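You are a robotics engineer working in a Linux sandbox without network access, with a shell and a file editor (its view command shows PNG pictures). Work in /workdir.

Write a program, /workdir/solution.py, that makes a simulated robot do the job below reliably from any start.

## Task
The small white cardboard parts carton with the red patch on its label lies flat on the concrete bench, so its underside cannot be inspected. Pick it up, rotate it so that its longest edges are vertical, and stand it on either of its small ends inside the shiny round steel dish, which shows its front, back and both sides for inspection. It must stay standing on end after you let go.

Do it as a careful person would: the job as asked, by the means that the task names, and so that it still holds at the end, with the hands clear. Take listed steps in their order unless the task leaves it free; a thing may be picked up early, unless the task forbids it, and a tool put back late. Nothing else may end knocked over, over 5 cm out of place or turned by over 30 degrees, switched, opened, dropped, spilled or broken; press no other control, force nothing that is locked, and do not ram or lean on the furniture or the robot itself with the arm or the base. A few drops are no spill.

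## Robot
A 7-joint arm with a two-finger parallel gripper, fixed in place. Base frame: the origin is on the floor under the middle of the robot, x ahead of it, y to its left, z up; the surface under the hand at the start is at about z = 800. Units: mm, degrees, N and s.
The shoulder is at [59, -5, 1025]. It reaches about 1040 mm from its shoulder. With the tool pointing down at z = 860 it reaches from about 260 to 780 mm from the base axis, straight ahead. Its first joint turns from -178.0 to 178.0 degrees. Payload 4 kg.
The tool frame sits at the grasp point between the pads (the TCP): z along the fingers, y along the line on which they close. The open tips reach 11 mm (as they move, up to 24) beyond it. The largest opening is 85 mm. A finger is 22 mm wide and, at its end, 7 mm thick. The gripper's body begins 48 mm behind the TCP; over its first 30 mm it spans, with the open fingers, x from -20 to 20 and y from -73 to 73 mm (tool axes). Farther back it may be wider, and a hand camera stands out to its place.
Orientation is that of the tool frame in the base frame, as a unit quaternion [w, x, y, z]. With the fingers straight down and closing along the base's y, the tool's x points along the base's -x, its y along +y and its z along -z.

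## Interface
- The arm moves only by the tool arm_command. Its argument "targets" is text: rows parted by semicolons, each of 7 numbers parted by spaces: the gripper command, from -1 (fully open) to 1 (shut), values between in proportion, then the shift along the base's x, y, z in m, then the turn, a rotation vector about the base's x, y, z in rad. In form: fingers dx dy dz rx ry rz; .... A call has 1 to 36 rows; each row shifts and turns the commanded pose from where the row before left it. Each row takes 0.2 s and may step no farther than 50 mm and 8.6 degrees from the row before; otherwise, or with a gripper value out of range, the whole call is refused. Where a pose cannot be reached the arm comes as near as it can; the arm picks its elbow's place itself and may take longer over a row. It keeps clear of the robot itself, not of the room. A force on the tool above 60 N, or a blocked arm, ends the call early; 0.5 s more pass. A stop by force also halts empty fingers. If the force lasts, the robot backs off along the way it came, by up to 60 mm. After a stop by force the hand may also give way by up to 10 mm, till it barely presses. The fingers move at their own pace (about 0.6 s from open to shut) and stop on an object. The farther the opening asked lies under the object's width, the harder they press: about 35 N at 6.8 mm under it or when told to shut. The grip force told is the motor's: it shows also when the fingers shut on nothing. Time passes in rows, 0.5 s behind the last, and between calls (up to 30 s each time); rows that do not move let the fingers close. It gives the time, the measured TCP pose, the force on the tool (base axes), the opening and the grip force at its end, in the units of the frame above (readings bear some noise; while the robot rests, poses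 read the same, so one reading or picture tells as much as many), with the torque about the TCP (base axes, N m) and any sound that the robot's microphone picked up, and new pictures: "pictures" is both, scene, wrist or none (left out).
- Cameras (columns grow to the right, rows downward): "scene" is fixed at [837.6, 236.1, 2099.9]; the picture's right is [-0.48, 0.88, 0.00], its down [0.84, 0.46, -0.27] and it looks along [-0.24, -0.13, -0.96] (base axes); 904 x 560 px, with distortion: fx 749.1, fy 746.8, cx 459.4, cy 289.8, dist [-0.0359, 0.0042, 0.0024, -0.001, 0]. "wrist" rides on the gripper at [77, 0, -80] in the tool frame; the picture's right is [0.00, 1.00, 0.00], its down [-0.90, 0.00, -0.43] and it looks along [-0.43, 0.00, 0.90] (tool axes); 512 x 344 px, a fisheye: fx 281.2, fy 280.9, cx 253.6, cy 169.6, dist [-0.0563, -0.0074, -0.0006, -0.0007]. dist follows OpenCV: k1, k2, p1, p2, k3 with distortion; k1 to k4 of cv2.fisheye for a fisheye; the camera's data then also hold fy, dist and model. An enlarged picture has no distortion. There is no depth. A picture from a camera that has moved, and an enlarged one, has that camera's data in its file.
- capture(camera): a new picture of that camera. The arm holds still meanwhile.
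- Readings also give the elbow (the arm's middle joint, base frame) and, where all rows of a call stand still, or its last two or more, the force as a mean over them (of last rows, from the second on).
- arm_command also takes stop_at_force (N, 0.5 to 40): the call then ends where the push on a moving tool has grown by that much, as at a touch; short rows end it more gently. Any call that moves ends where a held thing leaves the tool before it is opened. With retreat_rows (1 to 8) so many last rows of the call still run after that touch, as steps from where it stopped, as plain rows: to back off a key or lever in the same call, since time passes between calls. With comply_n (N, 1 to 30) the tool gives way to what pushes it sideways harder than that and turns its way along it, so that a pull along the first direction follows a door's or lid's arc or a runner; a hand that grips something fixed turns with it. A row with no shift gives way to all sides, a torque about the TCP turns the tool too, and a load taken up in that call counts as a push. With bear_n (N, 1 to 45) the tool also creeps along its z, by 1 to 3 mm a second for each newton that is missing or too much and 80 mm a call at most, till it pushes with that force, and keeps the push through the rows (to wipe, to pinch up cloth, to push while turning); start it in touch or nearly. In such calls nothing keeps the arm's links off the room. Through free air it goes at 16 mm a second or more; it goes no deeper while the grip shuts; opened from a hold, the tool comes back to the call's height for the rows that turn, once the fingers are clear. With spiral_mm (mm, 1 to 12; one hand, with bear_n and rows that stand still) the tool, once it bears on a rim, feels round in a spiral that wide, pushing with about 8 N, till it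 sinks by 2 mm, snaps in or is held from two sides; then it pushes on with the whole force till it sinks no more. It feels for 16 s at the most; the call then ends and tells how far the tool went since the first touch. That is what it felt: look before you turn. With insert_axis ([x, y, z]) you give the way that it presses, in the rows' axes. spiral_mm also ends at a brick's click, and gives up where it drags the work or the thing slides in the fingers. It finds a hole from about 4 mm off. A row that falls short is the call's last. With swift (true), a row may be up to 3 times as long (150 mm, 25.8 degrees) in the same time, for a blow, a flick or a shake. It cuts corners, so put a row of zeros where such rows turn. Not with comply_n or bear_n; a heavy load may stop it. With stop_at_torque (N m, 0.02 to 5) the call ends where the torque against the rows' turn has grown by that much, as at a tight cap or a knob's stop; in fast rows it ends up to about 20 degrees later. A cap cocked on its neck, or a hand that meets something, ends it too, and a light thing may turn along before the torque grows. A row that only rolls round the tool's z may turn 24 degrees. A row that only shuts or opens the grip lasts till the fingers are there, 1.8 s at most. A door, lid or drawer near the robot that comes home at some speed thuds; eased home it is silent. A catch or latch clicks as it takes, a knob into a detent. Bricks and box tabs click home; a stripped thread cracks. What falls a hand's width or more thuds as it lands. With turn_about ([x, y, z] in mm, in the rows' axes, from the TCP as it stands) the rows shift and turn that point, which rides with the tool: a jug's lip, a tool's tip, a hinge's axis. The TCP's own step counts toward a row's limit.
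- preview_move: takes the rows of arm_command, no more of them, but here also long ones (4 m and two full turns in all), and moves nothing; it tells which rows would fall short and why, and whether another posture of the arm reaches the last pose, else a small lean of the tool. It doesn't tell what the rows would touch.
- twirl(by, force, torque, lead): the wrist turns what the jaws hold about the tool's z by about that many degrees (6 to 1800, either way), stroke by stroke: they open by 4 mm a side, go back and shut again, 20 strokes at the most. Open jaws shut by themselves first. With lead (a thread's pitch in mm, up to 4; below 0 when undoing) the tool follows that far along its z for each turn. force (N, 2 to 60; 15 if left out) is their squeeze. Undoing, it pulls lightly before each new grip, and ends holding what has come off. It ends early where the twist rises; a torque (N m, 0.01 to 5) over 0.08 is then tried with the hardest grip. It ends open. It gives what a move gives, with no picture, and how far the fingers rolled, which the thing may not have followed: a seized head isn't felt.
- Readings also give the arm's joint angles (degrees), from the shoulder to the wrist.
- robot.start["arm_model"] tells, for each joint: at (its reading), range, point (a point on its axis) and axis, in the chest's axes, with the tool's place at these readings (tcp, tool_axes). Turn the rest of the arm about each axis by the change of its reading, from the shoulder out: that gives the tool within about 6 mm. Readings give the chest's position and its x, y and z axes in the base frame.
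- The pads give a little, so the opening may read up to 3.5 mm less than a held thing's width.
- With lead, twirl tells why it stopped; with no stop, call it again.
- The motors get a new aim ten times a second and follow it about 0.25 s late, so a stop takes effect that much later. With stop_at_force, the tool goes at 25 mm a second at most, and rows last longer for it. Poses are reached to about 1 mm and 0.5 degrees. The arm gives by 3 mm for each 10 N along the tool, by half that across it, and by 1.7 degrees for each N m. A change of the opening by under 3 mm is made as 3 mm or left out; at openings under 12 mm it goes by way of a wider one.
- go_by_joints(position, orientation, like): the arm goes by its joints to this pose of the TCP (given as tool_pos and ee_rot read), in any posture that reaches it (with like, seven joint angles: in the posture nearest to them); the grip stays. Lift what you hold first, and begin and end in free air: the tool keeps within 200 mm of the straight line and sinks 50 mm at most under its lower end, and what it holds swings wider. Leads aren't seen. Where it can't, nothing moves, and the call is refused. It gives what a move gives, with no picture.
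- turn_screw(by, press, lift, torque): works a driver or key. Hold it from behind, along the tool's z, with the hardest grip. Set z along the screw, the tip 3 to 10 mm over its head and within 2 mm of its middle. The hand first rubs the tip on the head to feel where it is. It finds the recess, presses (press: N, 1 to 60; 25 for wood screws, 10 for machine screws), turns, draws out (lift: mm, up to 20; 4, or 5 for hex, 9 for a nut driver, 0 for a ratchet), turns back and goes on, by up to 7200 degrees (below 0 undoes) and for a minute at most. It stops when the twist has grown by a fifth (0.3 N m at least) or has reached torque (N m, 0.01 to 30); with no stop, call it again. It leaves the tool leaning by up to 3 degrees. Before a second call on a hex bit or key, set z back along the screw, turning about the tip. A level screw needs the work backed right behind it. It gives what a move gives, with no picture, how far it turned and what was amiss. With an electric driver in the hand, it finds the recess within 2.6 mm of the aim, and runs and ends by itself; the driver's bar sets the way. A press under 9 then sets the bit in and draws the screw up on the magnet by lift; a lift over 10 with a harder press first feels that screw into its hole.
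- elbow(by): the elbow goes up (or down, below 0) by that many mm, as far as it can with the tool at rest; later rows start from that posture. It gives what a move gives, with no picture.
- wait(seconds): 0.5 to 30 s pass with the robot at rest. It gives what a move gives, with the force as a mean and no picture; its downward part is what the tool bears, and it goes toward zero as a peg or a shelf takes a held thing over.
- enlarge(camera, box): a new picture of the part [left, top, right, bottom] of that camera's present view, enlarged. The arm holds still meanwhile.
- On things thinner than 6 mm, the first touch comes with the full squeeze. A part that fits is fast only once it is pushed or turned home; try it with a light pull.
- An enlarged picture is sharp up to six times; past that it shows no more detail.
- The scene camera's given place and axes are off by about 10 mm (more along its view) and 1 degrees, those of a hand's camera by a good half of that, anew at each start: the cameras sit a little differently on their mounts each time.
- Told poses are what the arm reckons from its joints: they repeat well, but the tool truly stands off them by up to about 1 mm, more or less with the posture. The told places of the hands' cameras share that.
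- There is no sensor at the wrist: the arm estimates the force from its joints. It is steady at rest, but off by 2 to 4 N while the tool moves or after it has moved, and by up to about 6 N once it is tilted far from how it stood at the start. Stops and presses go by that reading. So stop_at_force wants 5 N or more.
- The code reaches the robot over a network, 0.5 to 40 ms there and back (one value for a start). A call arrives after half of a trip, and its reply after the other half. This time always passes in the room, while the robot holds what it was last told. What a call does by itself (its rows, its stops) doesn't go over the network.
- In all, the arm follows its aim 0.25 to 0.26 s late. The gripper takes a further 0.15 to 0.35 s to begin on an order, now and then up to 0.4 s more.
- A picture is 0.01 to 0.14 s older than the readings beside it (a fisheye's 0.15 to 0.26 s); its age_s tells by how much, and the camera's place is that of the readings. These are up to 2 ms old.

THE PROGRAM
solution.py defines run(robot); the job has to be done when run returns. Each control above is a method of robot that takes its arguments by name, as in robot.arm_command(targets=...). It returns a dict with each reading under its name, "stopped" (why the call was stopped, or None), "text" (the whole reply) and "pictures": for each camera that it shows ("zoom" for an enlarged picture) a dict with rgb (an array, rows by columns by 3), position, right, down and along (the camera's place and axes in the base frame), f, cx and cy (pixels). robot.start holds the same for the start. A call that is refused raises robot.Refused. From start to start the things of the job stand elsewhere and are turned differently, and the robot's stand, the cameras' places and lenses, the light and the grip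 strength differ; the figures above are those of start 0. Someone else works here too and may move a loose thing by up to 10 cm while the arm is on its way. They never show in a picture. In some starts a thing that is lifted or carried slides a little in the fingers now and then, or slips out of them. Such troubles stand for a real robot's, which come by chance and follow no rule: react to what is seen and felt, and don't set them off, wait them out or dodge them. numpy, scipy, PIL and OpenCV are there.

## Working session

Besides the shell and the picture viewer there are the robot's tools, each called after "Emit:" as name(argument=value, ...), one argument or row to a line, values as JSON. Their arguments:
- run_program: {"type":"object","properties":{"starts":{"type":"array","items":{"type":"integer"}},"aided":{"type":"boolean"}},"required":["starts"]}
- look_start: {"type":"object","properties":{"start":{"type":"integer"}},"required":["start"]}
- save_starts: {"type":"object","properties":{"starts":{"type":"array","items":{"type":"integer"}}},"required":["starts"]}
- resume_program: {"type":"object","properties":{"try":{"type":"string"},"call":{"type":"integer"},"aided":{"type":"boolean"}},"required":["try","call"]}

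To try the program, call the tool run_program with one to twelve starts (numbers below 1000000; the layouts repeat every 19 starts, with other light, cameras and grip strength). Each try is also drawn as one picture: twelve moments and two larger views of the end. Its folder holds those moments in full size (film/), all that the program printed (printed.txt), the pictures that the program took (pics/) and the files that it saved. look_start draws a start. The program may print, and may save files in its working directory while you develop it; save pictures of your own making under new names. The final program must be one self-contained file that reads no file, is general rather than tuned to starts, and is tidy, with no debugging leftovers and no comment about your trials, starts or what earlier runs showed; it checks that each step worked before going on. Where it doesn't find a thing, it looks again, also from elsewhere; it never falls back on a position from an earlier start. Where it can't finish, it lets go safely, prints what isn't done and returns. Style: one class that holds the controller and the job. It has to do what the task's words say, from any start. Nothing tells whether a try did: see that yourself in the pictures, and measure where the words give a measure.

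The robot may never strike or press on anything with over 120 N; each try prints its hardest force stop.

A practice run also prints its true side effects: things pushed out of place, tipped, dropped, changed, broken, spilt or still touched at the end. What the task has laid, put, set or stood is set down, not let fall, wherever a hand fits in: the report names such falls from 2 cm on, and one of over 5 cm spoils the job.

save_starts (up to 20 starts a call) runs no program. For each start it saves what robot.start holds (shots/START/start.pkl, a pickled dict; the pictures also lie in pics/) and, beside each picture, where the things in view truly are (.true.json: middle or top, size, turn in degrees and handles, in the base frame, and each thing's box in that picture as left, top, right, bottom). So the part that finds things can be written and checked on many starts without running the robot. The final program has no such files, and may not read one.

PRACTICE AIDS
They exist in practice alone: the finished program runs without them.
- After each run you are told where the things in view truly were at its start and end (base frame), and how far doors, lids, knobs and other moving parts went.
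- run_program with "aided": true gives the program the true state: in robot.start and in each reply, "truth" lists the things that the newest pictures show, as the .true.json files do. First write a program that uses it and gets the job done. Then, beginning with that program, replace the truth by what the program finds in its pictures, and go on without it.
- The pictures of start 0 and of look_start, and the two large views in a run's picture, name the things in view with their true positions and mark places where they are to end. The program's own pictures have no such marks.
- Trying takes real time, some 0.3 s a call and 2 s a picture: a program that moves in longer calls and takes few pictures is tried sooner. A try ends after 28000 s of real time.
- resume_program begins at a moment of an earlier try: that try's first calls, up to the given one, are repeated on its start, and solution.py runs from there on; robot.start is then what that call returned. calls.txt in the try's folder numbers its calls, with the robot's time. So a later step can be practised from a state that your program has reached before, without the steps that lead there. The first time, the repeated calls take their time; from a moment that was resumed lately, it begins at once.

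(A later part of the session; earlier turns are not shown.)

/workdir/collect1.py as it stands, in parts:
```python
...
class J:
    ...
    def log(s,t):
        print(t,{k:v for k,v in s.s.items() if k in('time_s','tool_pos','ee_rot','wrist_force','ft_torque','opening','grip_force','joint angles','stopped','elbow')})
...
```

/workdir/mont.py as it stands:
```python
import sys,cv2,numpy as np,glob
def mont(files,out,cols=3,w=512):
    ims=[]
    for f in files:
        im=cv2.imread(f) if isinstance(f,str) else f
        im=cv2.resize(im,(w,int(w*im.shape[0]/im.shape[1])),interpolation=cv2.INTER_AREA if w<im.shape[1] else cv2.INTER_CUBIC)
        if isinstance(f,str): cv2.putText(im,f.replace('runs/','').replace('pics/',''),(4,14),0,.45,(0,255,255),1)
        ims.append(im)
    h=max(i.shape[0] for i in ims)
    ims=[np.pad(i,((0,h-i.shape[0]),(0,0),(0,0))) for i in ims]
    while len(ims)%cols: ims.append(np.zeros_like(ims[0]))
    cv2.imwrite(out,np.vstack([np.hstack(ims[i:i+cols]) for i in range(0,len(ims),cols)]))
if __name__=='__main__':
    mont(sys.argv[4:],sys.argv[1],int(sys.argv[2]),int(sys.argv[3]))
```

Emit:
run_program(
  starts=[1,3,4,5,6,7,8,9,10,11,12,13],
  aided=true,
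)

```text
start 1: the program ran to its end; ended at 38 s after 41 calls; force stops 0; side effects: none; picture: runs/004_start1/film.png
truly, at the start (base frame, mm): white parts carton middle [670.0, 196.0, 817.0], turned -179.0 degrees; parts dish top [740.0, -39.0, 814.0], turned 116.0 degrees
truly, at the end (base frame, mm): white parts carton middle [740.0, -39.0, 864.0], turned -42.0 degrees; parts dish top [740.0, -39.0, 814.0], turned 116.0 degrees; steel parts dish middle [740.0, -39.0, 821.0], turned 116.0 degrees; petrol bottle middle [882.0, 279.0, 843.0], turned 149.0 degrees; paint brush middle [1030.0, -210.0, 808.0], turned 5.0 degrees; scouring pad middle [1070.0, -70.0, 805.0]
2.5, -7.8, 7.4, -18.6]
SNAP hover 9.7 85.2 0.1 ([670.0, 196.0, 817.0], -179.0, 0, array([-77.5,  -0. , 160. ])) [740.0, -39.0, 814.0]
  err [ 0.1  0.  -0.3] 0.15
SNAP low 11.7 85.2 0.0 ([631.0, 233.0, 817.0], -178.0, 0, array([-55.8, -37.3,  33.8])) [740.0, -39.0, 814.0]
  err [ 0.4 -0.3 -0.7] 0.26
  err [-0.5 -0.1  0.4] 0.34
SNAP at 15.6 85.2 0.1 ([631.0, 233.0, 817.0], -178.0, 0, array([ 0.2, -0. , 12. ])) [740.0, -39.0, 814.0]
[54.9, 46.3, 32.0, 114.4, -11.9, -13.9, -24.8]
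SNAP gripped 18.2 60.0 31.5 ([631.0, 233.0, 817.0], -178.0, 0, array([ 0.1, -0.2, 12.2])) [740.0, -39.0, 814.0]
  err [-0.2  0.7  0.7] 0.34
SNAP lifted 20.2 60.0 31.2 ([632.0, 234.0, 917.0], -178.0, 1, array([ 0.9, -0.4, 12.3])) [740.0, -39.0, 814.0]
prev 35 180 5 every row is in reach
prev 35 -180 5 every row is in reach
prev -35 180 5 every row is in reach
prev -35 -180 5 every row is in reach
prev 25 180 5 every row is in reach
prev 25 -180 5 every row is in reach
prev -25 180 5 every row is in reach
prev -25 -180 5 every row is in reach
prev 45 180 5 every row is in reach
prev 45 -180 5 every row is in reach
prev -45 180 5 every row is in reach
prev -45 -180 5 every row is in reach
prev 15 180 5 every row is in reach
prev 15 -180 5 every row is in reach
prev -15 180 5 every row is in reach
prev -15 -180 5 every row is in reach
SNAP mid 24.6 60.0 31.7 ([672.0, 88.0, 923.0], 142.0, 60, array([ 0.4, -0.5, 11.4])) [740.0, -39.0, 814.0]
SNAP near 28.8 60.0 32.1 ([712.0, -56.0, 927.0], 40.0, 90, array([-0.1,  0.2, 12.6])) [740.0, -39.0, 814.0]
[-38.5, 40.6, -28.0, 93.4, -41.4, 25.7, -92.9] [ 0.97607117  0.70953378 -1.2       ]
  err [-0.1 -0.4  0. ] 0.39
SNAP over 30.2 60.0 31.3 ([740.0, -38.0, 913.0], -3.0, 90, array([ 0.3,  0.3, 12.5])) [740.0, -39.0, 814.0]
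  err [ 0.4 -0.3  0.3] 0.28
SNAP in 31.9 60.0 31.5 ([741.0, -39.0, 879.0], 47.0, 90, array([-0.4,  0.1, 12.1])) [740.0, -39.0, 814.0]
STOP move stopped in row 2: the force on the tool changed by as much as was asked; the commanded pose now lies on the row's line, as far along as the tool got
  err [ 0.1  0.2 25.8] 0.25
SNAP down 34.2 60.0 31.8 ([741.0, -38.0, 864.0], 31.0, 90, array([-0.2,  0.3, 12.7])) [740.0, -39.0, 814.0]
[-35.7, 49.5, -29.8, 91.4, -43.1, 18.2, -88.5] [0.7, -1.8, -2.5]
SNAP open 36.1 85.2 0.0 ([740.0, -39.0, 864.0], -42.0, 90, array([ 0.9, -0. , 11.7])) [740.0, -39.0, 814.0]
  err [-0.  -1.  -0.3] 0.11
SNAP end 38.0 85.2 0.0 ([740.0, -39.0, 864.0], -42.0, 90, array([  0.2,   0.5, 101. ])) [740.0, -39.0, 814.0]

start 3: the program ran to its end; ended at 16 s after 11 calls; force stops 0; side effects: none; picture: runs/004_start3/film.png
truly, at the start (base frame, mm): white parts carton middle [660.0, 2.0, 817.0], turned 58.0 degrees; parts dish top [548.0, -335.0, 814.0], turned 8.0 degrees
truly, at the end (base frame, mm): white parts carton middle [660.0, 3.0, 817.0], turned 58.0 degrees; parts dish top [548.0, -335.0, 814.0], turned 8.0 degrees; steel parts dish middle [548.0, -335.0, 821.0], turned 8.0 degrees; petrol bottle middle [879.0, -382.0, 843.0], turned 59.0 degrees
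SNAP start 0.0 85.0 0.0 ([660.0, 2.0, 817.0], 58.0, 0, array([-261.8, -225.8,  308.4])) [548.0, -335.0, 814.0]
like [-61.  55. -70.  85.  11.  50.  65.] [-61.3, 54.5, -68.9, 85.1, 9.3, 49.5, 66.4]
SNAP hover 5.3 85.0 0.0 ([660.0, 2.0, 817.0], 58.0, 0, array([-78.6,   0.6, 159.2])) None
  err [ 0.2 -0.1 -0.2] 0.37
SNAP low 7.1 85.0 0.1 ([660.0, 2.0, 817.0], 58.0, 0, array([-27.8,   0.3,  61.4])) None
  err [ 0.5  0.1 -0.2] 0.32
  err [-0.1 -0.7 -0.2] 0.26
SNAP at 11.1 85.0 0.0 ([660.0, 2.0, 817.0], 58.0, 0, array([ 0.7, -0.2, 11.5])) None
[-52.4, 67.5, -58.7, 90.7, 15.5, 30.4, 69.0]
SNAP gripped 13.6 59.8 33.6 ([660.0, 2.0, 817.0], 58.0, 0, array([ 0.5, -0.2, 11.8])) None
STOP move stopped in row 3: the held thing left the tool; the commanded pose is now the measured one
  err [-0.2  0.1  0. ] 0.2
SNAP lifted 15.7 0.0 27.1 ([660.0, 3.0, 817.0], 58.0, 0, array([-70.4,  -0.5,  82.4])) [548.0, -335.0, 814.0]

start 4: the program ran to its end; ended at 26 s after 29 calls; force stops 0; side effects: none; picture: runs/004_start4/film.png
truly, at the start (base frame, mm): white parts carton middle [759.0, 219.0, 817.0], turned 60.0 degrees; parts dish top [893.0, -50.0, 814.0], turned -90.0 degrees
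truly, at the end (base frame, mm): white parts carton middle [768.0, 229.0, 817.0], turned 62.0 degrees; parts dish top [893.0, -50.0, 814.0], turned -90.0 degrees; steel parts dish middle [893.0, -50.0, 821.0], turned -90.0 degrees; petrol bottle middle [982.0, 229.0, 843.0], turned 149.0 degrees; scouring pad middle [1170.0, -120.0, 805.0]
], 60.0, 0, array([-311.8,  323.9,  311.6])) [893.0, -50.0, 814.0]
like [-29.  55. -59.  73.  12.  41.  50.] [-28.7, 54.3, -58.3, 73.2, 10.9, 40.9, 51.0]
SNAP hover 12.0 85.3 0.1 ([759.0, 219.0, 817.0], 60.0, 0, array([-78.3,   0.2, 159.4])) [893.0, -50.0, 814.0]
  err [-0.1  0.1  1. ] 0.23
SNAP low 13.8 85.3 0.1 ([759.0, 219.0, 817.0], 60.0, 0, array([-28.4,   0.4,  61.5])) [893.0, -50.0, 814.0]
  err [ 1.  -0.2 -0.6] 0.13
  err [-0.8  0.5 -0.1] 0.1
SNAP at 17.5 85.3 0.0 ([759.0, 219.0, 817.0], 60.0, 0, array([-0.3,  0.8, 11.6])) [893.0, -50.0, 814.0]
[-21.3, 68.7, -51.7, 74.1, 15.1, 25.7, 54.1]
SNAP gripped 19.9 60.1 26.3 ([759.0, 219.0, 817.0], 60.0, 0, array([-0.1,  0.3, 11.7])) [893.0, -50.0, 814.0]
  err [-0.5  0.9  0.6] 0.4
SNAP lifted 21.3 49.7 0.1 ([768.0, 229.0, 817.0], 62.0, 0, array([-61.2,   2.2,  91.3])) [893.0, -50.0, 814.0]
prev 35 180 63 every row is in reach
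prev 35 -180 63 would fall short: row 26, 27, 28, 29, 30, 31 (row 26: joint 7 at its end (1 is at the shoulder); short by 12.0 mm and 6.0 degrees; another posture of the arm reaches the last pose)
prev -35 180 63 would fall short: row 27, 28, 29, 30, 31 (row 27: joint 7 at its end (1 is at the shoulder); short by 6.0 mm and 6.0 degrees; another posture of the arm reaches the last pose)
prev -35 -180 63 every row is in reach
prev 25 180 63 every row is in reach
prev 25 -180 63 would fall short: row 29, 30 (row 29: joint 7 at its end (1 is at the shoulder); short by 33.0 mm and 1.0 degrees; another posture of the arm reaches the last pose)
prev -25 180 63 would fall short: row 29, 30 (row 29: joint 7 at its end (1 is at the shoulder); short by 31.0 mm and 1.0 degrees; another posture of the arm reaches the last pose)
prev -25 -180 63 every row is in reach
prev 45 180 63 every row is in reach
prev 45 -180 63 would fall short: row 23, 24, 25, 26, 27, 28, 29, 30, 31 (row 23: joint 7 at its end (1 is at the shoulder); short by 5.0 mm and 3.0 degrees; another posture of the arm reaches the last pose)
prev -45 180 63 would fall short: row 26, 27, 28, 29, 30, 31 (row 26: joint 7 at its end (1 is at the shoulder); short by 10.0 mm and 11.0 degrees; another posture of the arm reaches the last pose)
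prev -45 -180 63 every row is in reach
prev 15 180 63 every row is in reach
prev 15 -180 63 every row is in reach
prev -15 180 63 every row is in reach
prev -15 -180 63 every row is in reach
SNAP mid 25.6 0.0 21.2 ([768.0, 229.0, 817.0], 62.0, 0, array([-138.3,   17.6,  142.9])) [893.0, -50.0, 814.0]

start 5: the program ran to its end; ended at 42 s after 41 calls; force stops 0; side effects: none; picture: runs/004_start5/film.png
truly, at the start (base frame, mm): white parts carton middle [680.0, 48.0, 817.0], turned 169.0 degrees; parts dish top [695.0, -325.0, 814.0], turned 125.0 degrees
truly, at the end (base frame, mm): white parts carton middle [695.0, -325.0, 864.0], turned -34.0 degrees; parts dish top [695.0, -325.0, 814.0], turned 125.0 degrees; steel parts dish middle [695.0, -325.0, 821.0], turned 125.0 degrees; paint brush middle [1030.0, -310.0, 808.0], turned 5.0 degrees
hover 10.1 85.2 0.1 ([680.0, 48.0, 817.0], 169.0, 0, array([-77. ,  -0.5, 160.4])) [695.0, -325.0, 814.0]
  err [0.4 0.6 0.1] 0.37
SNAP low 12.0 85.2 0.1 ([650.0, -20.0, 817.0], 164.0, 0, array([-40. ,  72.7,  49.1])) [695.0, -325.0, 814.0]
  err [ 0.4  0.4 -0.2] 0.31
  err [-0.  -0.   0.4] 0.3
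SNAP at 17.5 85.2 0.0 ([650.0, -20.0, 817.0], 164.0, 0, array([-0.5,  0.1, 11.6])) [695.0, -325.0, 814.0]
[25.8, 43.2, 27.5, 121.4, -2.1, -22.4, -25.7]
SNAP gripped 20.0 60.0 40.5 ([650.0, -20.0, 817.0], 164.0, 0, array([-0.5,  0. , 11.7])) [695.0, -325.0, 814.0]
  err [ 0.4  0.1 -0.5] 0.27
SNAP lifted 22.6 60.0 40.7 ([650.0, -20.0, 916.0], 164.0, 0, array([-0.4,  0.1, 11.2])) [695.0, -325.0, 814.0]
prev 35 180 11 every row is in reach
prev 35 -180 11 every row is in reach
prev -35 180 11 every row is in reach
prev -35 -180 11 every row is in reach
prev 25 180 11 every row is in reach
prev 25 -180 11 every row is in reach
prev -25 180 11 every row is in reach
prev -25 -180 11 every row is in reach
prev 45 180 11 every row is in reach
prev 45 -180 11 every row is in reach
prev -45 180 11 every row is in reach
prev -45 -180 11 every row is in reach
prev 15 180 11 every row is in reach
prev 15 -180 11 every row is in reach
prev -15 180 11 every row is in reach
prev -15 -180 11 every row is in reach
SNAP mid 27.3 60.0 40.8 ([655.0, -175.0, 923.0], 121.0, 60, array([-0.6,  0.2, 11.5])) [695.0, -325.0, 814.0]
SNAP near 31.4 60.0 40.8 ([659.0, -330.0, 923.0], 179.0, 91, array([ 4.5,  0.5, 16.5])) [695.0, -325.0, 814.0]
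[-60.3, 43.5, -27.9, 86.4, -33.4, 28.1, -101.4] [-1.61147117 -0.66559081  0.9       ]
  err [ 0.1 -0.5  0.3] 0.3
SNAP over 33.6 60.0 40.7 ([695.0, -325.0, 908.0], -173.0, 91, array([ 4.6,  0.2, 15.8])) [695.0, -325.0, 814.0]
  err [-0.5  0.1 -0.1] 0.4
SNAP in 35.2 60.0 41.0 ([695.0, -325.0, 873.0], 177.0, 91, array([ 4.2,  0.4, 16.2])) [695.0, -325.0, 814.0]
STOP move stopped in row 1: the force on the tool changed by as much as was asked; the commanded pose now lies on the row's line, as far along as the tool got
  err [ 0.2 -0.5 31.9] 0.28
SNAP down 37.2 60.0 40.5 ([695.0, -325.0, 864.0], 180.0, 91, array([ 4.5, -0.2, 16.7])) [695.0, -325.0, 814.0]
[-56.5, 51.2, -28.0, 84.1, -34.8, 21.6, -98.6] [-0.6, 0.1, 0.6]
SNAP open 39.2 85.2 0.1 ([695.0, -325.0, 864.0], -34.0, 90, array([ 4.5, -0.2, 16.7])) [695.0, -325.0, 814.0]
  err [ 0.9  0.8 -1.1] 0.0
SNAP end 41.9 85.2 0.0 ([695.0, -325.0, 864.0], -34.0, 90, array([  4.9,  -0.6, 105.7])) [695.0, -325.0, 814.0]

start 6: the program ran to its end; ended at 33 s after 41 calls; force stops 0; side effects: none; picture: runs/004_start6/film.png
truly, at the start (base frame, mm): white parts carton middle [545.0, 170.0, 817.0], turned -42.0 degrees; parts dish top [702.0, -170.0, 814.0], turned 85.0 degrees; steel parts dish middle [702.0, -170.0, 821.0], turned 85.0 degrees
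truly, at the end (base frame, mm): white parts carton middle [702.0, -171.0, 864.0], turned 104.0 degrees; parts dish top [702.0, -170.0, 814.0], turned 85.0 degrees; steel parts dish middle [702.0, -170.0, 821.0], turned 85.0 degrees
.0, 817.0], -42.0, 0, array([-28.7,  -0.4,  61. ])) [702.0, -170.0, 814.0]
  err [ 0.2  0.6 -0.3] 0.31
  err [-0.3 -0.5  0.1] 0.24
SNAP at 11.2 85.1 0.0 ([545.0, 170.0, 817.0], -42.0, 0, array([-0. , -0.6, 11.3])) [702.0, -170.0, 814.0]
[83.9, 64.4, 65.7, 107.5, -22.8, 28.0, -64.9]
SNAP gripped 13.7 60.0 43.2 ([545.0, 170.0, 818.0], -42.0, 0, array([ 0.5, -0.3, 10.8])) [702.0, -170.0, 814.0]
  err [ 0.1 -0.2 -0.3] 0.19
SNAP lifted 15.5 60.0 42.7 ([546.0, 170.0, 917.0], -42.0, 0, array([ 0.8, -0.5, 11.3])) [702.0, -170.0, 814.0]
prev 35 180 -27 every row is in reach
prev 35 -180 -27 every row is in reach
prev -35 180 -27 every row is in reach
prev -35 -180 -27 every row is in reach
prev 25 180 -27 every row is in reach
prev 25 -180 -27 every row is in reach
prev -25 180 -27 every row is in reach
prev -25 -180 -27 every row is in reach
prev 45 180 -27 every row is in reach
prev 45 -180 -27 every row is in reach
prev -45 180 -27 would fall short: row 27, 28, 29, 30, 31 (row 27: joint 7 at its end (1 is at the shoulder); short by 13.0 mm and 7.0 degrees; another posture of the arm reaches the last pose)
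prev -45 -180 -27 every row is in reach
prev 15 180 -27 every row is in reach
prev 15 -180 -27 every row is in reach
prev -15 180 -27 every row is in reach
prev -15 -180 -27 every row is in reach
SNAP mid 19.7 60.0 42.5 ([609.0, -7.0, 924.0], -66.0, 60, array([ 0.4, -0.5, 11.4])) [702.0, -170.0, 814.0]
SNAP near 23.7 60.0 42.4 ([670.0, -184.0, 930.0], 112.0, 90, array([ 0.2, -1. , 11.5])) [702.0, -170.0, 814.0]
[-60.8, 44.0, -44.9, 95.7, -15.3, 20.8, -113.9] [ 0.55761838 -1.05875211  1.3       ]
  err [0.3 0.3 0.1] 0.27
SNAP over 25.3 60.0 42.8 ([702.0, -170.0, 914.0], 123.0, 90, array([ 0.6,  0.1, 11.2])) [702.0, -170.0, 814.0]
  err [ 0.1 -0.   0.1] 0.31
SNAP in 26.8 60.0 42.3 ([702.0, -171.0, 879.0], 72.0, 90, array([-0.1, -0.8, 11. ])) [702.0, -170.0, 814.0]
STOP move stopped in row 1: the force on the tool changed by as much as was asked; the commanded pose now lies on the row's line, as far along as the tool got
  err [ 0.3  0.1 25.2] 0.28
SNAP down 29.0 60.0 42.8 ([702.0, -171.0, 864.0], 48.0, 90, array([ 0.6, -0.8, 11. ])) [702.0, -170.0, 814.0]
[-54.8, 52.1, -42.1, 94.7, -15.3, 12.4, -111.0] [0.8, 1.5, 0.2]
SNAP open 31.3 85.1 0.1 ([702.0, -171.0, 864.0], 104.0, 90, array([ 0.6, -0.8, 10.9])) [702.0, -170.0, 814.0]
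  err [-1.  -0.2 -0.2] 0.0
SNAP end 33.1 85.1 0.0 ([702.0, -171.0, 864.0], 104.0, 90, array([  0. ,  -0.9, 101.5])) [702.0, -170.0, 814.0]

start 7: the program ran to its end; ended at 38 s after 41 calls; force stops 0; side effects: none; picture: runs/004_start7/film.png
truly, at the start (base frame, mm): white parts carton middle [573.0, 312.0, 817.0], turned 26.0 degrees; parts dish top [626.0, -32.0, 814.0], turned -78.0 degrees; steel parts dish middle [626.0, -32.0, 821.0], turned -78.0 degrees
truly, at the end (base frame, mm): white parts carton middle [629.0, -31.0, 864.0], turned -76.0 degrees; parts dish top [626.0, -32.0, 814.0], turned -78.0 degrees; steel parts dish middle [626.0, -32.0, 821.0], turned -78.0 degrees
.1, -10.6, -1.1, 2.1]
SNAP hover 9.6 85.2 0.0 ([573.0, 312.0, 817.0], 26.0, 0, array([-77.7,  -0.4, 159.4])) [626.0, -32.0, 814.0]
  err [-0.1  0.5  0. ] 0.16
SNAP low 11.5 85.2 0.1 ([573.0, 312.0, 817.0], 26.0, 0, array([-28.4,   0.8,  61.2])) [626.0, -32.0, 814.0]
  err [-0.2 -0.4 -0.4] 0.41
  err [-0.  -0.4  0.8] 0.14
SNAP at 15.3 85.2 0.1 ([573.0, 312.0, 817.0], 26.0, 0, array([-0.8, -0.3, 12.1])) [626.0, -32.0, 814.0]
[38.8, 40.9, 6.3, 120.9, -6.2, -26.4, -3.1]
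SNAP gripped 17.8 60.0 32.0 ([573.0, 313.0, 817.0], 26.0, 0, array([-0.5, -0.8, 12.3])) [626.0, -32.0, 814.0]
  err [-0.2 -0.1 -0.5] 0.39
SNAP lifted 20.1 60.0 32.3 ([573.0, 312.0, 916.0], 26.0, 0, array([-0.1, -0. , 11.5])) [626.0, -32.0, 814.0]
prev 35 180 29 every row is in reach
prev 35 -180 29 every row is in reach
prev -35 180 29 every row is in reach
prev -35 -180 29 every row is in reach
prev 25 180 29 every row is in reach
prev 25 -180 29 every row is in reach
prev -25 180 29 every row is in reach
prev -25 -180 29 every row is in reach
prev 45 180 29 every row is in reach
prev 45 -180 29 every row is in reach
prev -45 180 29 every row is in reach
prev -45 -180 29 every row is in reach
prev 15 180 29 every row is in reach
prev 15 -180 29 every row is in reach
prev -15 180 29 every row is in reach
prev -15 -180 29 every row is in reach
SNAP mid 24.7 60.0 31.6 ([585.0, 133.0, 924.0], -25.0, 60, array([-1.6, -1.2, 12.1])) [626.0, -32.0, 814.0]
SNAP near 28.8 60.0 31.7 ([598.0, -50.0, 931.0], -16.0, 90, array([-1.8, -0.5, 12.6])) [626.0, -32.0, 814.0]
[-59.2, 35.0, -47.1, 114.2, -42.2, 16.2, -85.6] [-0.34267687 -0.26016507  1.6       ]
  err [-0.2  0.  -0.6] 0.3
SNAP over 30.3 60.0 31.6 ([628.0, -32.0, 915.0], 41.0, 90, array([-2.3, -1.3, 12. ])) [626.0, -32.0, 814.0]
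  err [0.  0.2 0.4] 0.35
SNAP in 31.8 60.0 31.4 ([628.0, -31.0, 880.0], 41.0, 91, array([-2.1, -0.2, 12.5])) [626.0, -32.0, 814.0]
STOP move stopped in row 2: the force on the tool changed by as much as was asked; the commanded pose now lies on the row's line, as far along as the tool got
  err [ 0.  -0.2 24.2] 0.32
SNAP down 34.1 60.0 31.3 ([628.0, -32.0, 864.0], 33.0, 91, array([-1.8, -0.8, 12. ])) [626.0, -32.0, 814.0]
[-54.5, 48.1, -49.3, 113.4, -42.2, 3.4, -81.2] [1.2, -1.4, 1.9]
SNAP open 36.4 85.2 0.0 ([629.0, -31.0, 864.0], -76.0, 90, array([-2.8, -0.5, 13. ])) [626.0, -32.0, 814.0]
  err [-0.7 -0.5 -0.2] 0.11
SNAP end 38.3 85.2 0.0 ([629.0, -31.0, 864.0], -76.0, 90, array([ -2.8,  -0.6, 103.8])) [626.0, -32.0, 814.0]

start 8: the program ran to its end; ended at 37 s after 41 calls; force stops 0; side effects: none; picture: runs/004_start8/film.png
truly, at the start (base frame, mm): white parts carton middle [689.0, 80.0, 817.0], turned -176.0 degrees; parts dish top [748.0, -262.0, 814.0], turned 84.0 degrees
truly, at the end (base frame, mm): white parts carton middle [748.0, -263.0, 864.0], turned -80.0 degrees; parts dish top [748.0, -262.0, 814.0], turned 84.0 degrees; steel parts dish middle [748.0, -262.0, 821.0], turned 84.0 degrees
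over 8.6 85.1 0.0 ([689.0, 80.0, 817.0], -176.0, 0, array([-77.8,  -0.7, 159.7])) [748.0, -262.0, 814.0]
  err [-0.6  0.2  0.2] 0.16
SNAP low 10.5 85.1 0.1 ([689.0, 80.0, 817.0], -176.0, 0, array([-27.5,   0.5,  61.4])) [748.0, -262.0, 814.0]
  err [0.4 0.2 0.3] 0.06
  err [-0.5 -0.9 -0.2] 0.17
SNAP at 14.3 85.1 0.0 ([689.0, 80.0, 817.0], -176.0, 0, array([ 0.2, -0.2, 11.4])) [748.0, -262.0, 814.0]
[17.3, 43.0, 12.0, 114.8, 6.8, -22.2, -15.2]
SNAP gripped 16.7 60.1 20.6 ([689.0, 80.0, 817.0], -176.0, 0, array([ 0.1, -0.2, 11.3])) [748.0, -262.0, 814.0]
  err [-0.4 -0.1 -0.2] 0.19
SNAP lifted 18.6 60.1 20.5 ([689.0, 80.0, 918.0], -176.0, 0, array([ 1. , -0. , 10.5])) [748.0, -262.0, 814.0]
prev 35 180 25 every row is in reach
prev 35 -180 25 every row is in reach
prev -35 180 25 every row is in reach
prev -35 -180 25 every row is in reach
prev 25 180 25 every row is in reach
prev 25 -180 25 every row is in reach
prev -25 180 25 every row is in reach
prev -25 -180 25 every row is in reach
prev 45 180 25 every row is in reach
prev 45 -180 25 every row is in reach
prev -45 180 25 every row is in reach
prev -45 -180 25 every row is in reach
prev 15 180 25 every row is in reach
prev 15 -180 25 every row is in reach
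prev -15 180 25 every row is in reach
prev -15 -180 25 every row is in reach
SNAP mid 23.2 60.1 20.3 ([701.0, -97.0, 924.0], 135.0, 60, array([ 1.1, -0.4, 10.2])) [748.0, -262.0, 814.0]
SNAP near 27.4 60.1 20.8 ([713.0, -272.0, 928.0], 110.0, 90, array([ 0.7, -0.5, 10.9])) [748.0, -262.0, 814.0]
[-48.0, 44.3, -19.7, 82.0, -40.2, 31.2, -98.0] [-0.41019445 -0.66623937 -0.8       ]
  err [ 0.4 -0.4 -0.2] 0.33
SNAP over 28.9 60.1 20.6 ([748.0, -263.0, 914.0], -120.0, 90, array([-0.2, -0.9, 10.7])) [748.0, -262.0, 814.0]
  err [ 0.2 -1.4  3.1] 0.3
SNAP in 30.4 60.1 20.5 ([748.0, -263.0, 880.0], 160.0, 90, array([-0.2, -0.4, 11. ])) [748.0, -262.0, 814.0]
STOP move stopped in row 2: the force on the tool changed by as much as was asked; the commanded pose now lies on the row's line, as far along as the tool got
  err [-0.   0.1 24.7] 0.14
SNAP down 32.8 60.1 20.1 ([748.0, -262.0, 864.0], 121.0, 90, array([-0.1, -0.2, 11.2])) [748.0, -262.0, 814.0]
[-45.7, 52.9, -21.5, 78.8, -41.1, 25.7, -95.0] [-1.4, -0.5, 3.5]
SNAP open 34.7 85.1 0.1 ([748.0, -263.0, 864.0], -80.0, 90, array([-0.1, -0.9, 11. ])) [748.0, -262.0, 814.0]
  err [-0.4  0.6  0.3] 0.16
SNAP end 36.6 85.1 0.1 ([748.0, -263.0, 864.0], -80.0, 90, array([ -0.2,  -0.6, 100.8])) [748.0, -262.0, 814.0]

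start 9: the program ran to its end; ended at 22 s after 11 calls; force stops 0; side effects: none; picture: runs/004_start9/film.png
truly, at the start (base frame, mm): white parts carton middle [660.0, 13.0, 817.0], turned 141.0 degrees; parts dish top [641.0, -272.0, 814.0], turned -93.0 degrees
truly, at the end (base frame, mm): white parts carton middle [598.0, -66.0, 817.0], turned 142.0 degrees; parts dish top [641.0, -272.0, 814.0], turned -93.0 degrees; steel parts dish middle [641.0, -272.0, 821.0], turned -93.0 degrees
SNAP start 0.0 85.1 0.1 ([660.0, 13.0, 817.0], 141.0, 0, array([-212.9,  -91.8,  277.3])) [641.0, -272.0, 814.0]
like [ 69.  41.  69. 105.  -5.  28. -51.] [68.5, 40.4, 68.5, 104.6, -3.8, 28.2, -52.2]
SNAP hover 11.6 85.1 0.1 ([660.0, 13.0, 817.0], 141.0, 0, array([-7.710e+01, -1.000e-01,  1.601e+02])) [641.0, -272.0, 814.0]
  err [ 0.2 -0.5  0.7] 0.52
SNAP low 13.5 85.1 0.0 ([592.0, -60.0, 817.0], 137.0, 0, array([-33.9,  99.5,  55.7])) [641.0, -272.0, 814.0]
  err [0.1 0.  0.1] 0.27
  err [ 0.4 -0.3 -0.5] 0.45
SNAP at 17.7 85.1 0.1 ([592.0, -60.0, 817.0], 137.0, 0, array([ 0. , -0.1, 10.6])) [641.0, -272.0, 814.0]
[49.0, 52.2, 51.7, 121.0, -11.0, -3.7, -52.0]
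SNAP gripped 20.1 60.0 35.5 ([592.0, -60.0, 817.0], 137.0, 0, array([-0.1, -0.2, 11. ])) [641.0, -272.0, 814.0]
STOP move stopped in row 3: the held thing left the tool; the commanded pose is now the measured one
  err [ 0.1 -0.6 -0.1] 0.36
SNAP lifted 22.4 0.0 27.9 ([598.0, -66.0, 817.0], 142.0, 0, array([-65.2,  -0.1,  87.6])) [641.0, -272.0, 814.0]

start 10: the program ran to its end; ended at 21 s after 29 calls; force stops 0; side effects: none; picture: runs/004_start10/film.png
truly, at the start (base frame, mm): white parts carton middle [662.0, 51.0, 817.0], turned 151.0 degrees; parts dish top [662.0, -313.0, 814.0], turned 20.0 degrees
truly, at the end (base frame, mm): white parts carton middle [705.0, -43.0, 817.0], turned 122.0 degrees; parts dish top [662.0, -313.0, 814.0], turned 20.0 degrees; steel parts dish middle [662.0, -313.0, 821.0], turned 20.0 degrees; petrol bottle middle [932.0, 179.0, 843.0], turned 149.0 degrees
SNAP start 0.0 85.2 0.0 ([662.0, 51.0, 817.0], 151.0, 0, array([-395.8,  403.3,  212.4])) [662.0, -313.0, 814.0]
like [ 71.  37.  67. 109.  -4.  21. -45.] [70.8, 36.2, 66.6, 109.3, -3.1, 20.5, -45.8]
SNAP hover 7.2 85.2 0.1 ([662.0, 51.0, 817.0], 151.0, 0, array([-77.8,   0.4, 159.5])) [662.0, -313.0, 814.0]
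  err [-0.1  0.1  0.1] 0.22
SNAP low 9.2 85.2 0.0 ([662.0, 51.0, 817.0], 151.0, 0, array([-28.2,  -0.1,  60.9])) [662.0, -313.0, 814.0]
  err [0.2 0.6 0.2] 0.27
  err [-0.2 -0.5  0. ] 0.23
SNAP at 13.1 85.2 0.1 ([662.0, 51.0, 817.0], 151.0, 0, array([-0. , -0.4, 11.3])) [662.0, -313.0, 814.0]
[52.1, 53.1, 47.5, 110.7, -10.3, -1.3, -47.2]
SNAP gripped 15.7 60.0 43.2 ([662.0, 50.0, 817.0], 150.0, 0, array([ 0.2,  0.7, 11.7])) [662.0, -313.0, 814.0]
  err [-0.5 -0.1 -0.2] 0.17
SNAP lifted 17.5 60.0 43.9 ([662.0, 50.0, 917.0], 150.0, 0, array([ 0.4,  0.5, 11.7])) [662.0, -313.0, 814.0]
prev 35 180 -2 every row is in reach
prev 35 -180 -2 every row is in reach
prev -35 180 -2 every row is in reach
prev -35 -180 -2 every row is in reach
prev 25 180 -2 every row is in reach
prev 25 -180 -2 every row is in reach
prev -25 180 -2 every row is in reach
prev -25 -180 -2 every row is in reach
prev 45 180 -2 every row is in reach
prev 45 -180 -2 every row is in reach
prev -45 180 -2 would fall short: row 27, 28, 29, 30, 31 (row 27: joint 7 at its end (1 is at the shoulder); short by 13.0 mm and 8.0 degrees; another posture of the arm reaches the last pose)
prev -45 -180 -2 every row is in reach
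prev 15 180 -2 every row is in reach
prev 15 -180 -2 every row is in reach
prev -15 180 -2 every row is in reach
prev -15 -180 -2 every row is in reach
STOP carry1 stopped in row 12: the held thing left the tool; the commanded pose is now the measured one
SNAP mid 21.5 0.0 35.6 ([705.0, -43.0, 817.0], 122.0, 0, array([-75.9,  22.1, 115.7])) [662.0, -313.0, 814.0]

start 11: the program ran to its end; ended at 41 s after 41 calls; force stops 0; side effects: none; picture: runs/004_start11/film.png
truly, at the start (base frame, mm): white parts carton middle [648.0, 232.0, 817.0], turned 94.0 degrees; parts dish top [585.0, -136.0, 814.0], turned 70.0 degrees; steel parts dish middle [585.0, -136.0, 821.0], turned 70.0 degrees
truly, at the end (base frame, mm): white parts carton middle [586.0, -136.0, 864.0], turned 93.0 degrees; parts dish top [585.0, -136.0, 814.0], turned 70.0 degrees; steel parts dish middle [585.0, -136.0, 821.0], turned 70.0 degrees
0.0 ([580.0, 304.0, 817.0], 92.0, 0, array([ 26.6, -63.4, 114.9])) [585.0, -136.0, 814.0]
  err [-0.3 -0.2 -0.5] 0.23
  err [0.  0.3 0.3] 0.49
SNAP at 19.4 85.1 0.0 ([580.0, 304.0, 817.0], 92.0, 0, array([-0.6, -0.1, 11.5])) [585.0, -136.0, 814.0]
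[-22.7, 70.9, -62.7, 87.0, 20.5, 36.0, 69.1]
SNAP gripped 21.9 59.9 42.8 ([580.0, 304.0, 817.0], 91.0, 0, array([-0.8, -0.1, 11.7])) [585.0, -136.0, 814.0]
  err [ 0.2 -0.2  0.4] 0.29
SNAP lifted 23.8 59.9 43.1 ([580.0, 303.0, 917.0], 92.0, 1, array([-1. ,  0.4, 10.7])) [585.0, -136.0, 814.0]
prev 35 180 106 every row is in reach
prev 35 -180 106 every row is in reach
prev -35 180 106 every row is in reach
prev -35 -180 106 every row is in reach
prev 25 180 106 every row is in reach
prev 25 -180 106 every row is in reach
prev -25 180 106 every row is in reach
prev -25 -180 106 every row is in reach
prev 45 180 106 every row is in reach
prev 45 -180 106 would fall short: row 28, 29, 30, 31 (row 28: joint 7 at its end (1 is at the shoulder); short by 5.0 mm and 2.0 degrees; another posture of the arm reaches the last pose)
prev -45 180 106 every row is in reach
prev -45 -180 106 every row is in reach
prev 15 180 106 every row is in reach
prev 15 -180 106 every row is in reach
prev -15 180 106 every row is in reach
prev -15 -180 106 every row is in reach
SNAP mid 27.9 59.9 42.5 ([566.0, 79.0, 923.0], 2.0, 60, array([-0.6, -0.1, 10.9])) [585.0, -136.0, 814.0]
SNAP near 32.1 59.9 42.2 ([552.0, -149.0, 928.0], 42.0, 91, array([-0.5,  0.1, 11.7])) [585.0, -136.0, 814.0]
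[-62.8, 28.3, -31.4, 118.6, -66.6, 24.9, -62.4] [-0.82397744 -1.03872494 -1.1       ]
  err [0.2 0.1 0.2] 0.33
SNAP over 33.5 59.9 42.6 ([585.0, -136.0, 915.0], 87.0, 90, array([-0.7,  0. , 10.8])) [585.0, -136.0, 814.0]
  err [ 0.2  0.3 -0.2] 0.33
SNAP in 35.3 59.9 42.2 ([586.0, -135.0, 879.0], 87.0, 90, array([-0.8,  0.2, 11.8])) [585.0, -136.0, 814.0]
STOP move stopped in row 1: the force on the tool changed by as much as was asked; the commanded pose now lies on the row's line, as far along as the tool got
  err [-0.   0.  24.7] 0.27
SNAP down 37.6 59.9 42.7 ([586.0, -136.0, 864.0], 42.0, 91, array([-0.8, -0.3, 11.8])) [585.0, -136.0, 814.0]
[-69.5, 48.0, -52.3, 117.7, -69.1, 1.2, -52.7] [-1.1, -1.1, -0.4]
SNAP open 39.4 85.1 0.1 ([586.0, -136.0, 864.0], 93.0, 90, array([-0.8, -0.3, 11.8])) [585.0, -136.0, 814.0]
  err [-0.2 -0.   0.3] 0.41
SNAP end 41.3 85.1 0.0 ([586.0, -136.0, 864.0], 93.0, 90, array([ -1.3,  -0.8, 101.6])) [585.0, -136.0, 814.0]

start 12: the program ran to its end; ended at 32 s after 41 calls; force stops 0; side effects: none; picture: runs/004_start12/film.png
truly, at the start (base frame, mm): white parts carton middle [724.0, 136.0, 817.0], turned -57.0 degrees; parts dish top [819.0, -65.0, 814.0], turned -91.0 degrees
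truly, at the end (base frame, mm): white parts carton middle [819.0, -66.0, 864.0], turned -71.0 degrees; parts dish top [819.0, -65.0, 814.0], turned -91.0 degrees; steel parts dish middle [819.0, -65.0, 821.0], turned -91.0 degrees; petrol bottle middle [932.0, 179.0, 843.0], turned 149.0 degrees; scouring pad middle [1120.0, -170.0, 805.0]; paint brush middle [1080.0, -310.0, 808.0], turned 5.0 degrees
99.0, 917.0], -60.0, 0, array([-0. , -0.4,  9.9])) [819.0, -65.0, 814.0]
prev 35 180 -56 every row is in reach
prev 35 -180 -56 would fall short: row 28, 29, 30, 31 (row 28: joint 7 at its end (1 is at the shoulder); short by 7.0 mm and 6.0 degrees; another posture of the arm reaches the last pose)
prev -35 180 -56 would fall short: row 27, 28, 29, 30, 31 (row 27: joint 7 at its end (1 is at the shoulder); short by 8.0 mm and 6.0 degrees; another posture of the arm reaches the last pose)
prev -35 -180 -56 every row is in reach
prev 25 180 -56 every row is in reach
prev 25 -180 -56 every row is in reach
prev -25 180 -56 every row is in reach
prev -25 -180 -56 every row is in reach
prev 45 180 -56 every row is in reach
prev 45 -180 -56 would fall short: row 27, 28, 29, 30, 31 (row 27: joint 7 at its end (1 is at the shoulder); short by 10.0 mm and 9.0 degrees; another posture of the arm reaches the last pose)
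prev -45 180 -56 would fall short: row 23, 24, 25, 26, 27, 28, 29, 30, 31 (row 23: joint 7 at its end (1 is at the shoulder); short by 4.0 mm and 3.0 degrees; another posture of the arm reaches the last pose)
prev -45 -180 -56 every row is in reach
prev 15 180 -56 every row is in reach
prev 15 -180 -56 every row is in reach
prev -15 180 -56 every row is in reach
prev -15 -180 -56 every row is in reach
SNAP mid 19.2 60.0 41.2 ([779.0, 58.0, 924.0], -70.0, 59, array([-0.5,  0.4, 10. ])) [819.0, -65.0, 814.0]
SNAP near 23.3 60.0 41.1 ([789.0, -82.0, 931.0], -98.0, 90, array([-0.4,  0.1, 10.7])) [819.0, -65.0, 814.0]
[-21.8, 45.5, -2.6, 75.7, -53.3, 40.4, -92.6] [0.49714468 0.47249239 1.3       ]
  err [-0.5 -0.5  0.6] 0.37
SNAP over 24.7 60.0 41.1 ([818.0, -65.0, 915.0], -79.0, 90, array([-0.6, -0. , 10.3])) [819.0, -65.0, 814.0]
  err [ 1.1 -0.8  3.2] 0.35
SNAP in 26.2 60.0 41.3 ([819.0, -65.0, 881.0], -82.0, 90, array([-0.5,  0. , 10.1])) [819.0, -65.0, 814.0]
STOP move stopped in row 2: the force on the tool changed by as much as was asked; the commanded pose now lies on the row's line, as far along as the tool got
  err [ 0.2 -0.7 23.8] 0.33
SNAP down 28.6 60.0 41.8 ([819.0, -66.0, 864.0], -82.0, 90, array([-0.6, -0.1, 10.2])) [819.0, -65.0, 814.0]
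[-20.4, 53.7, -5.0, 72.7, -56.2, 34.7, -88.6] [-0.1, 1.4, -2.4]
SNAP open 30.4 85.2 0.0 ([819.0, -66.0, 864.0], -71.0, 90, array([-0.4, -0.1, 10.3])) [819.0, -65.0, 814.0]
  err [-0.9  0.4 -0.1] 0.0
SNAP end 32.2 85.2 0.0 ([819.0, -66.0, 864.0], -71.0, 90, array([ -0.5,  -1.2, 100.1])) [819.0, -65.0, 814.0]

start 13: the program crashed; ended at 0 s after 1 calls; force stops 0; side effects: none; picture: runs/004_start13/film.png
truly, at the start (base frame, mm): white parts carton middle [791.0, 327.0, 817.0], turned -39.0 degrees; parts dish top [704.0, -276.0, 814.0], turned 93.0 degrees
truly, at the end (base frame, mm): white parts carton middle [791.0, 327.0, 817.0], turned -39.0 degrees; parts dish top [704.0, -276.0, 814.0], turned 93.0 degrees
SNAP start 0.0 85.0 0.0 ([791.0, 327.0, 817.0], -39.0, 0, array([-374.2,  132.7,  244.7])) [704.0, -276.0, 814.0]
Traceback (most recent call last):
  File "solution.py", line 80, in run
    j.s=robot.go_by_joints(position=list(p+160*Z-50*u),orientation=quat(R),like=list(np.degrees(q)));print('like',np.degrees(q).round(),j.s['joint angles'])
        ~~~~~~~~~~~~~~~~~~^^^^^^^^^^^^^^^^^^^^^^^^^^^^^^^^^^^^^^^^^^^^^^^^^^^^^^^^^^^^^^^^^^^^^^^^^^
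Refused: it found no way there; nothing moved
```

```bash
cd /workdir; grep SNAP runs/004_start12/printed.txt | head -4; cat > show.py <<'E'
import pickle,sys,glob,cv2
from mont import mont
tags=sys.argv[1].split(',');cam=sys.argv[2];ims=[]
for d in sys.argv[5:]:
    try: L=pickle.load(open(d+'/log.pkl','rb'))
    except Exception: continue
    for t,s in L:
        if t in tags and cam in s['pictures']:
            im=s['pictures'][cam]['rgb'][...,::-1].copy();cv2.putText(im,d[-8:]+' '+t,(4,16),0,.6,(0,255,255),2);ims.append(im)
mont(ims,'pics/m.png',int(sys.argv[3]),int(sys.argv[4]))
E
python3 show.py hover,near wrist 4 440 runs/004_*
```

```text
SNAP start 0.0 85.2 0.1 ([724.0, 136.0, 817.0], -57.0, 0, array([-282.2,  348.5,  278.4])) [819.0, -65.0, 814.0]
SNAP hover 4.6 85.2 0.1 ([724.0, 136.0, 817.0], -57.0, 0, array([-77.6,  -0. , 159.6])) [819.0, -65.0, 814.0]
SNAP low 6.5 85.2 0.0 ([766.0, 198.0, 817.0], -61.0, 0, array([-48.8, -69.5,  40.2])) [819.0, -65.0, 814.0]
SNAP at 10.7 85.2 0.0 ([766.0, 198.0, 817.0], -61.0, 0, array([-0.2, -0.1, 10.7])) [819.0, -65.0, 814.0]
```

View /workdir/pics/m.png

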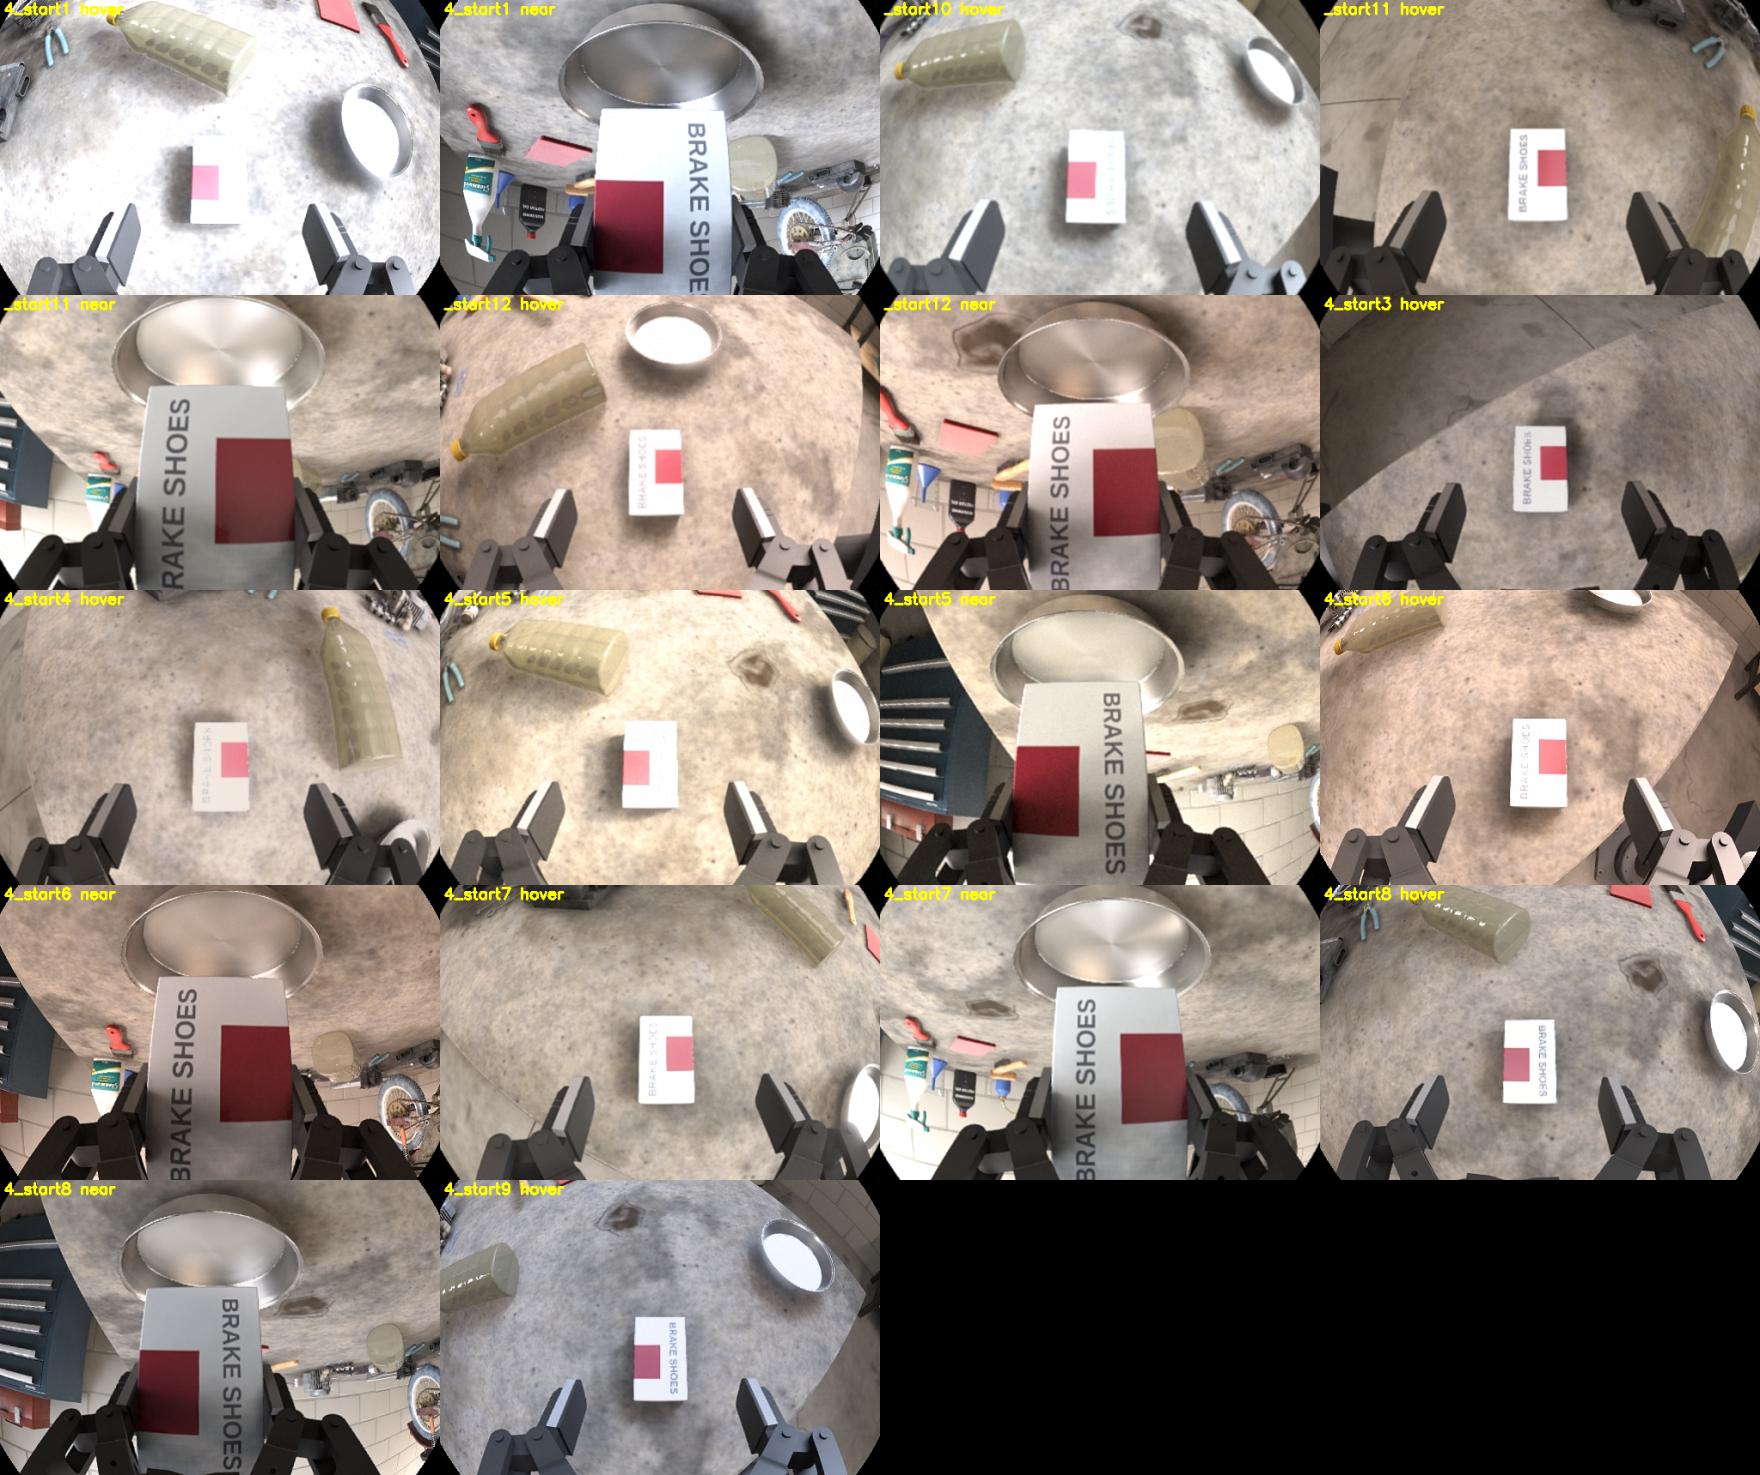

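```bash
cd /workdir; python3 show.py low,gripped,over,end wrist 6 320 runs/004_*
```

```text
(no output)
```

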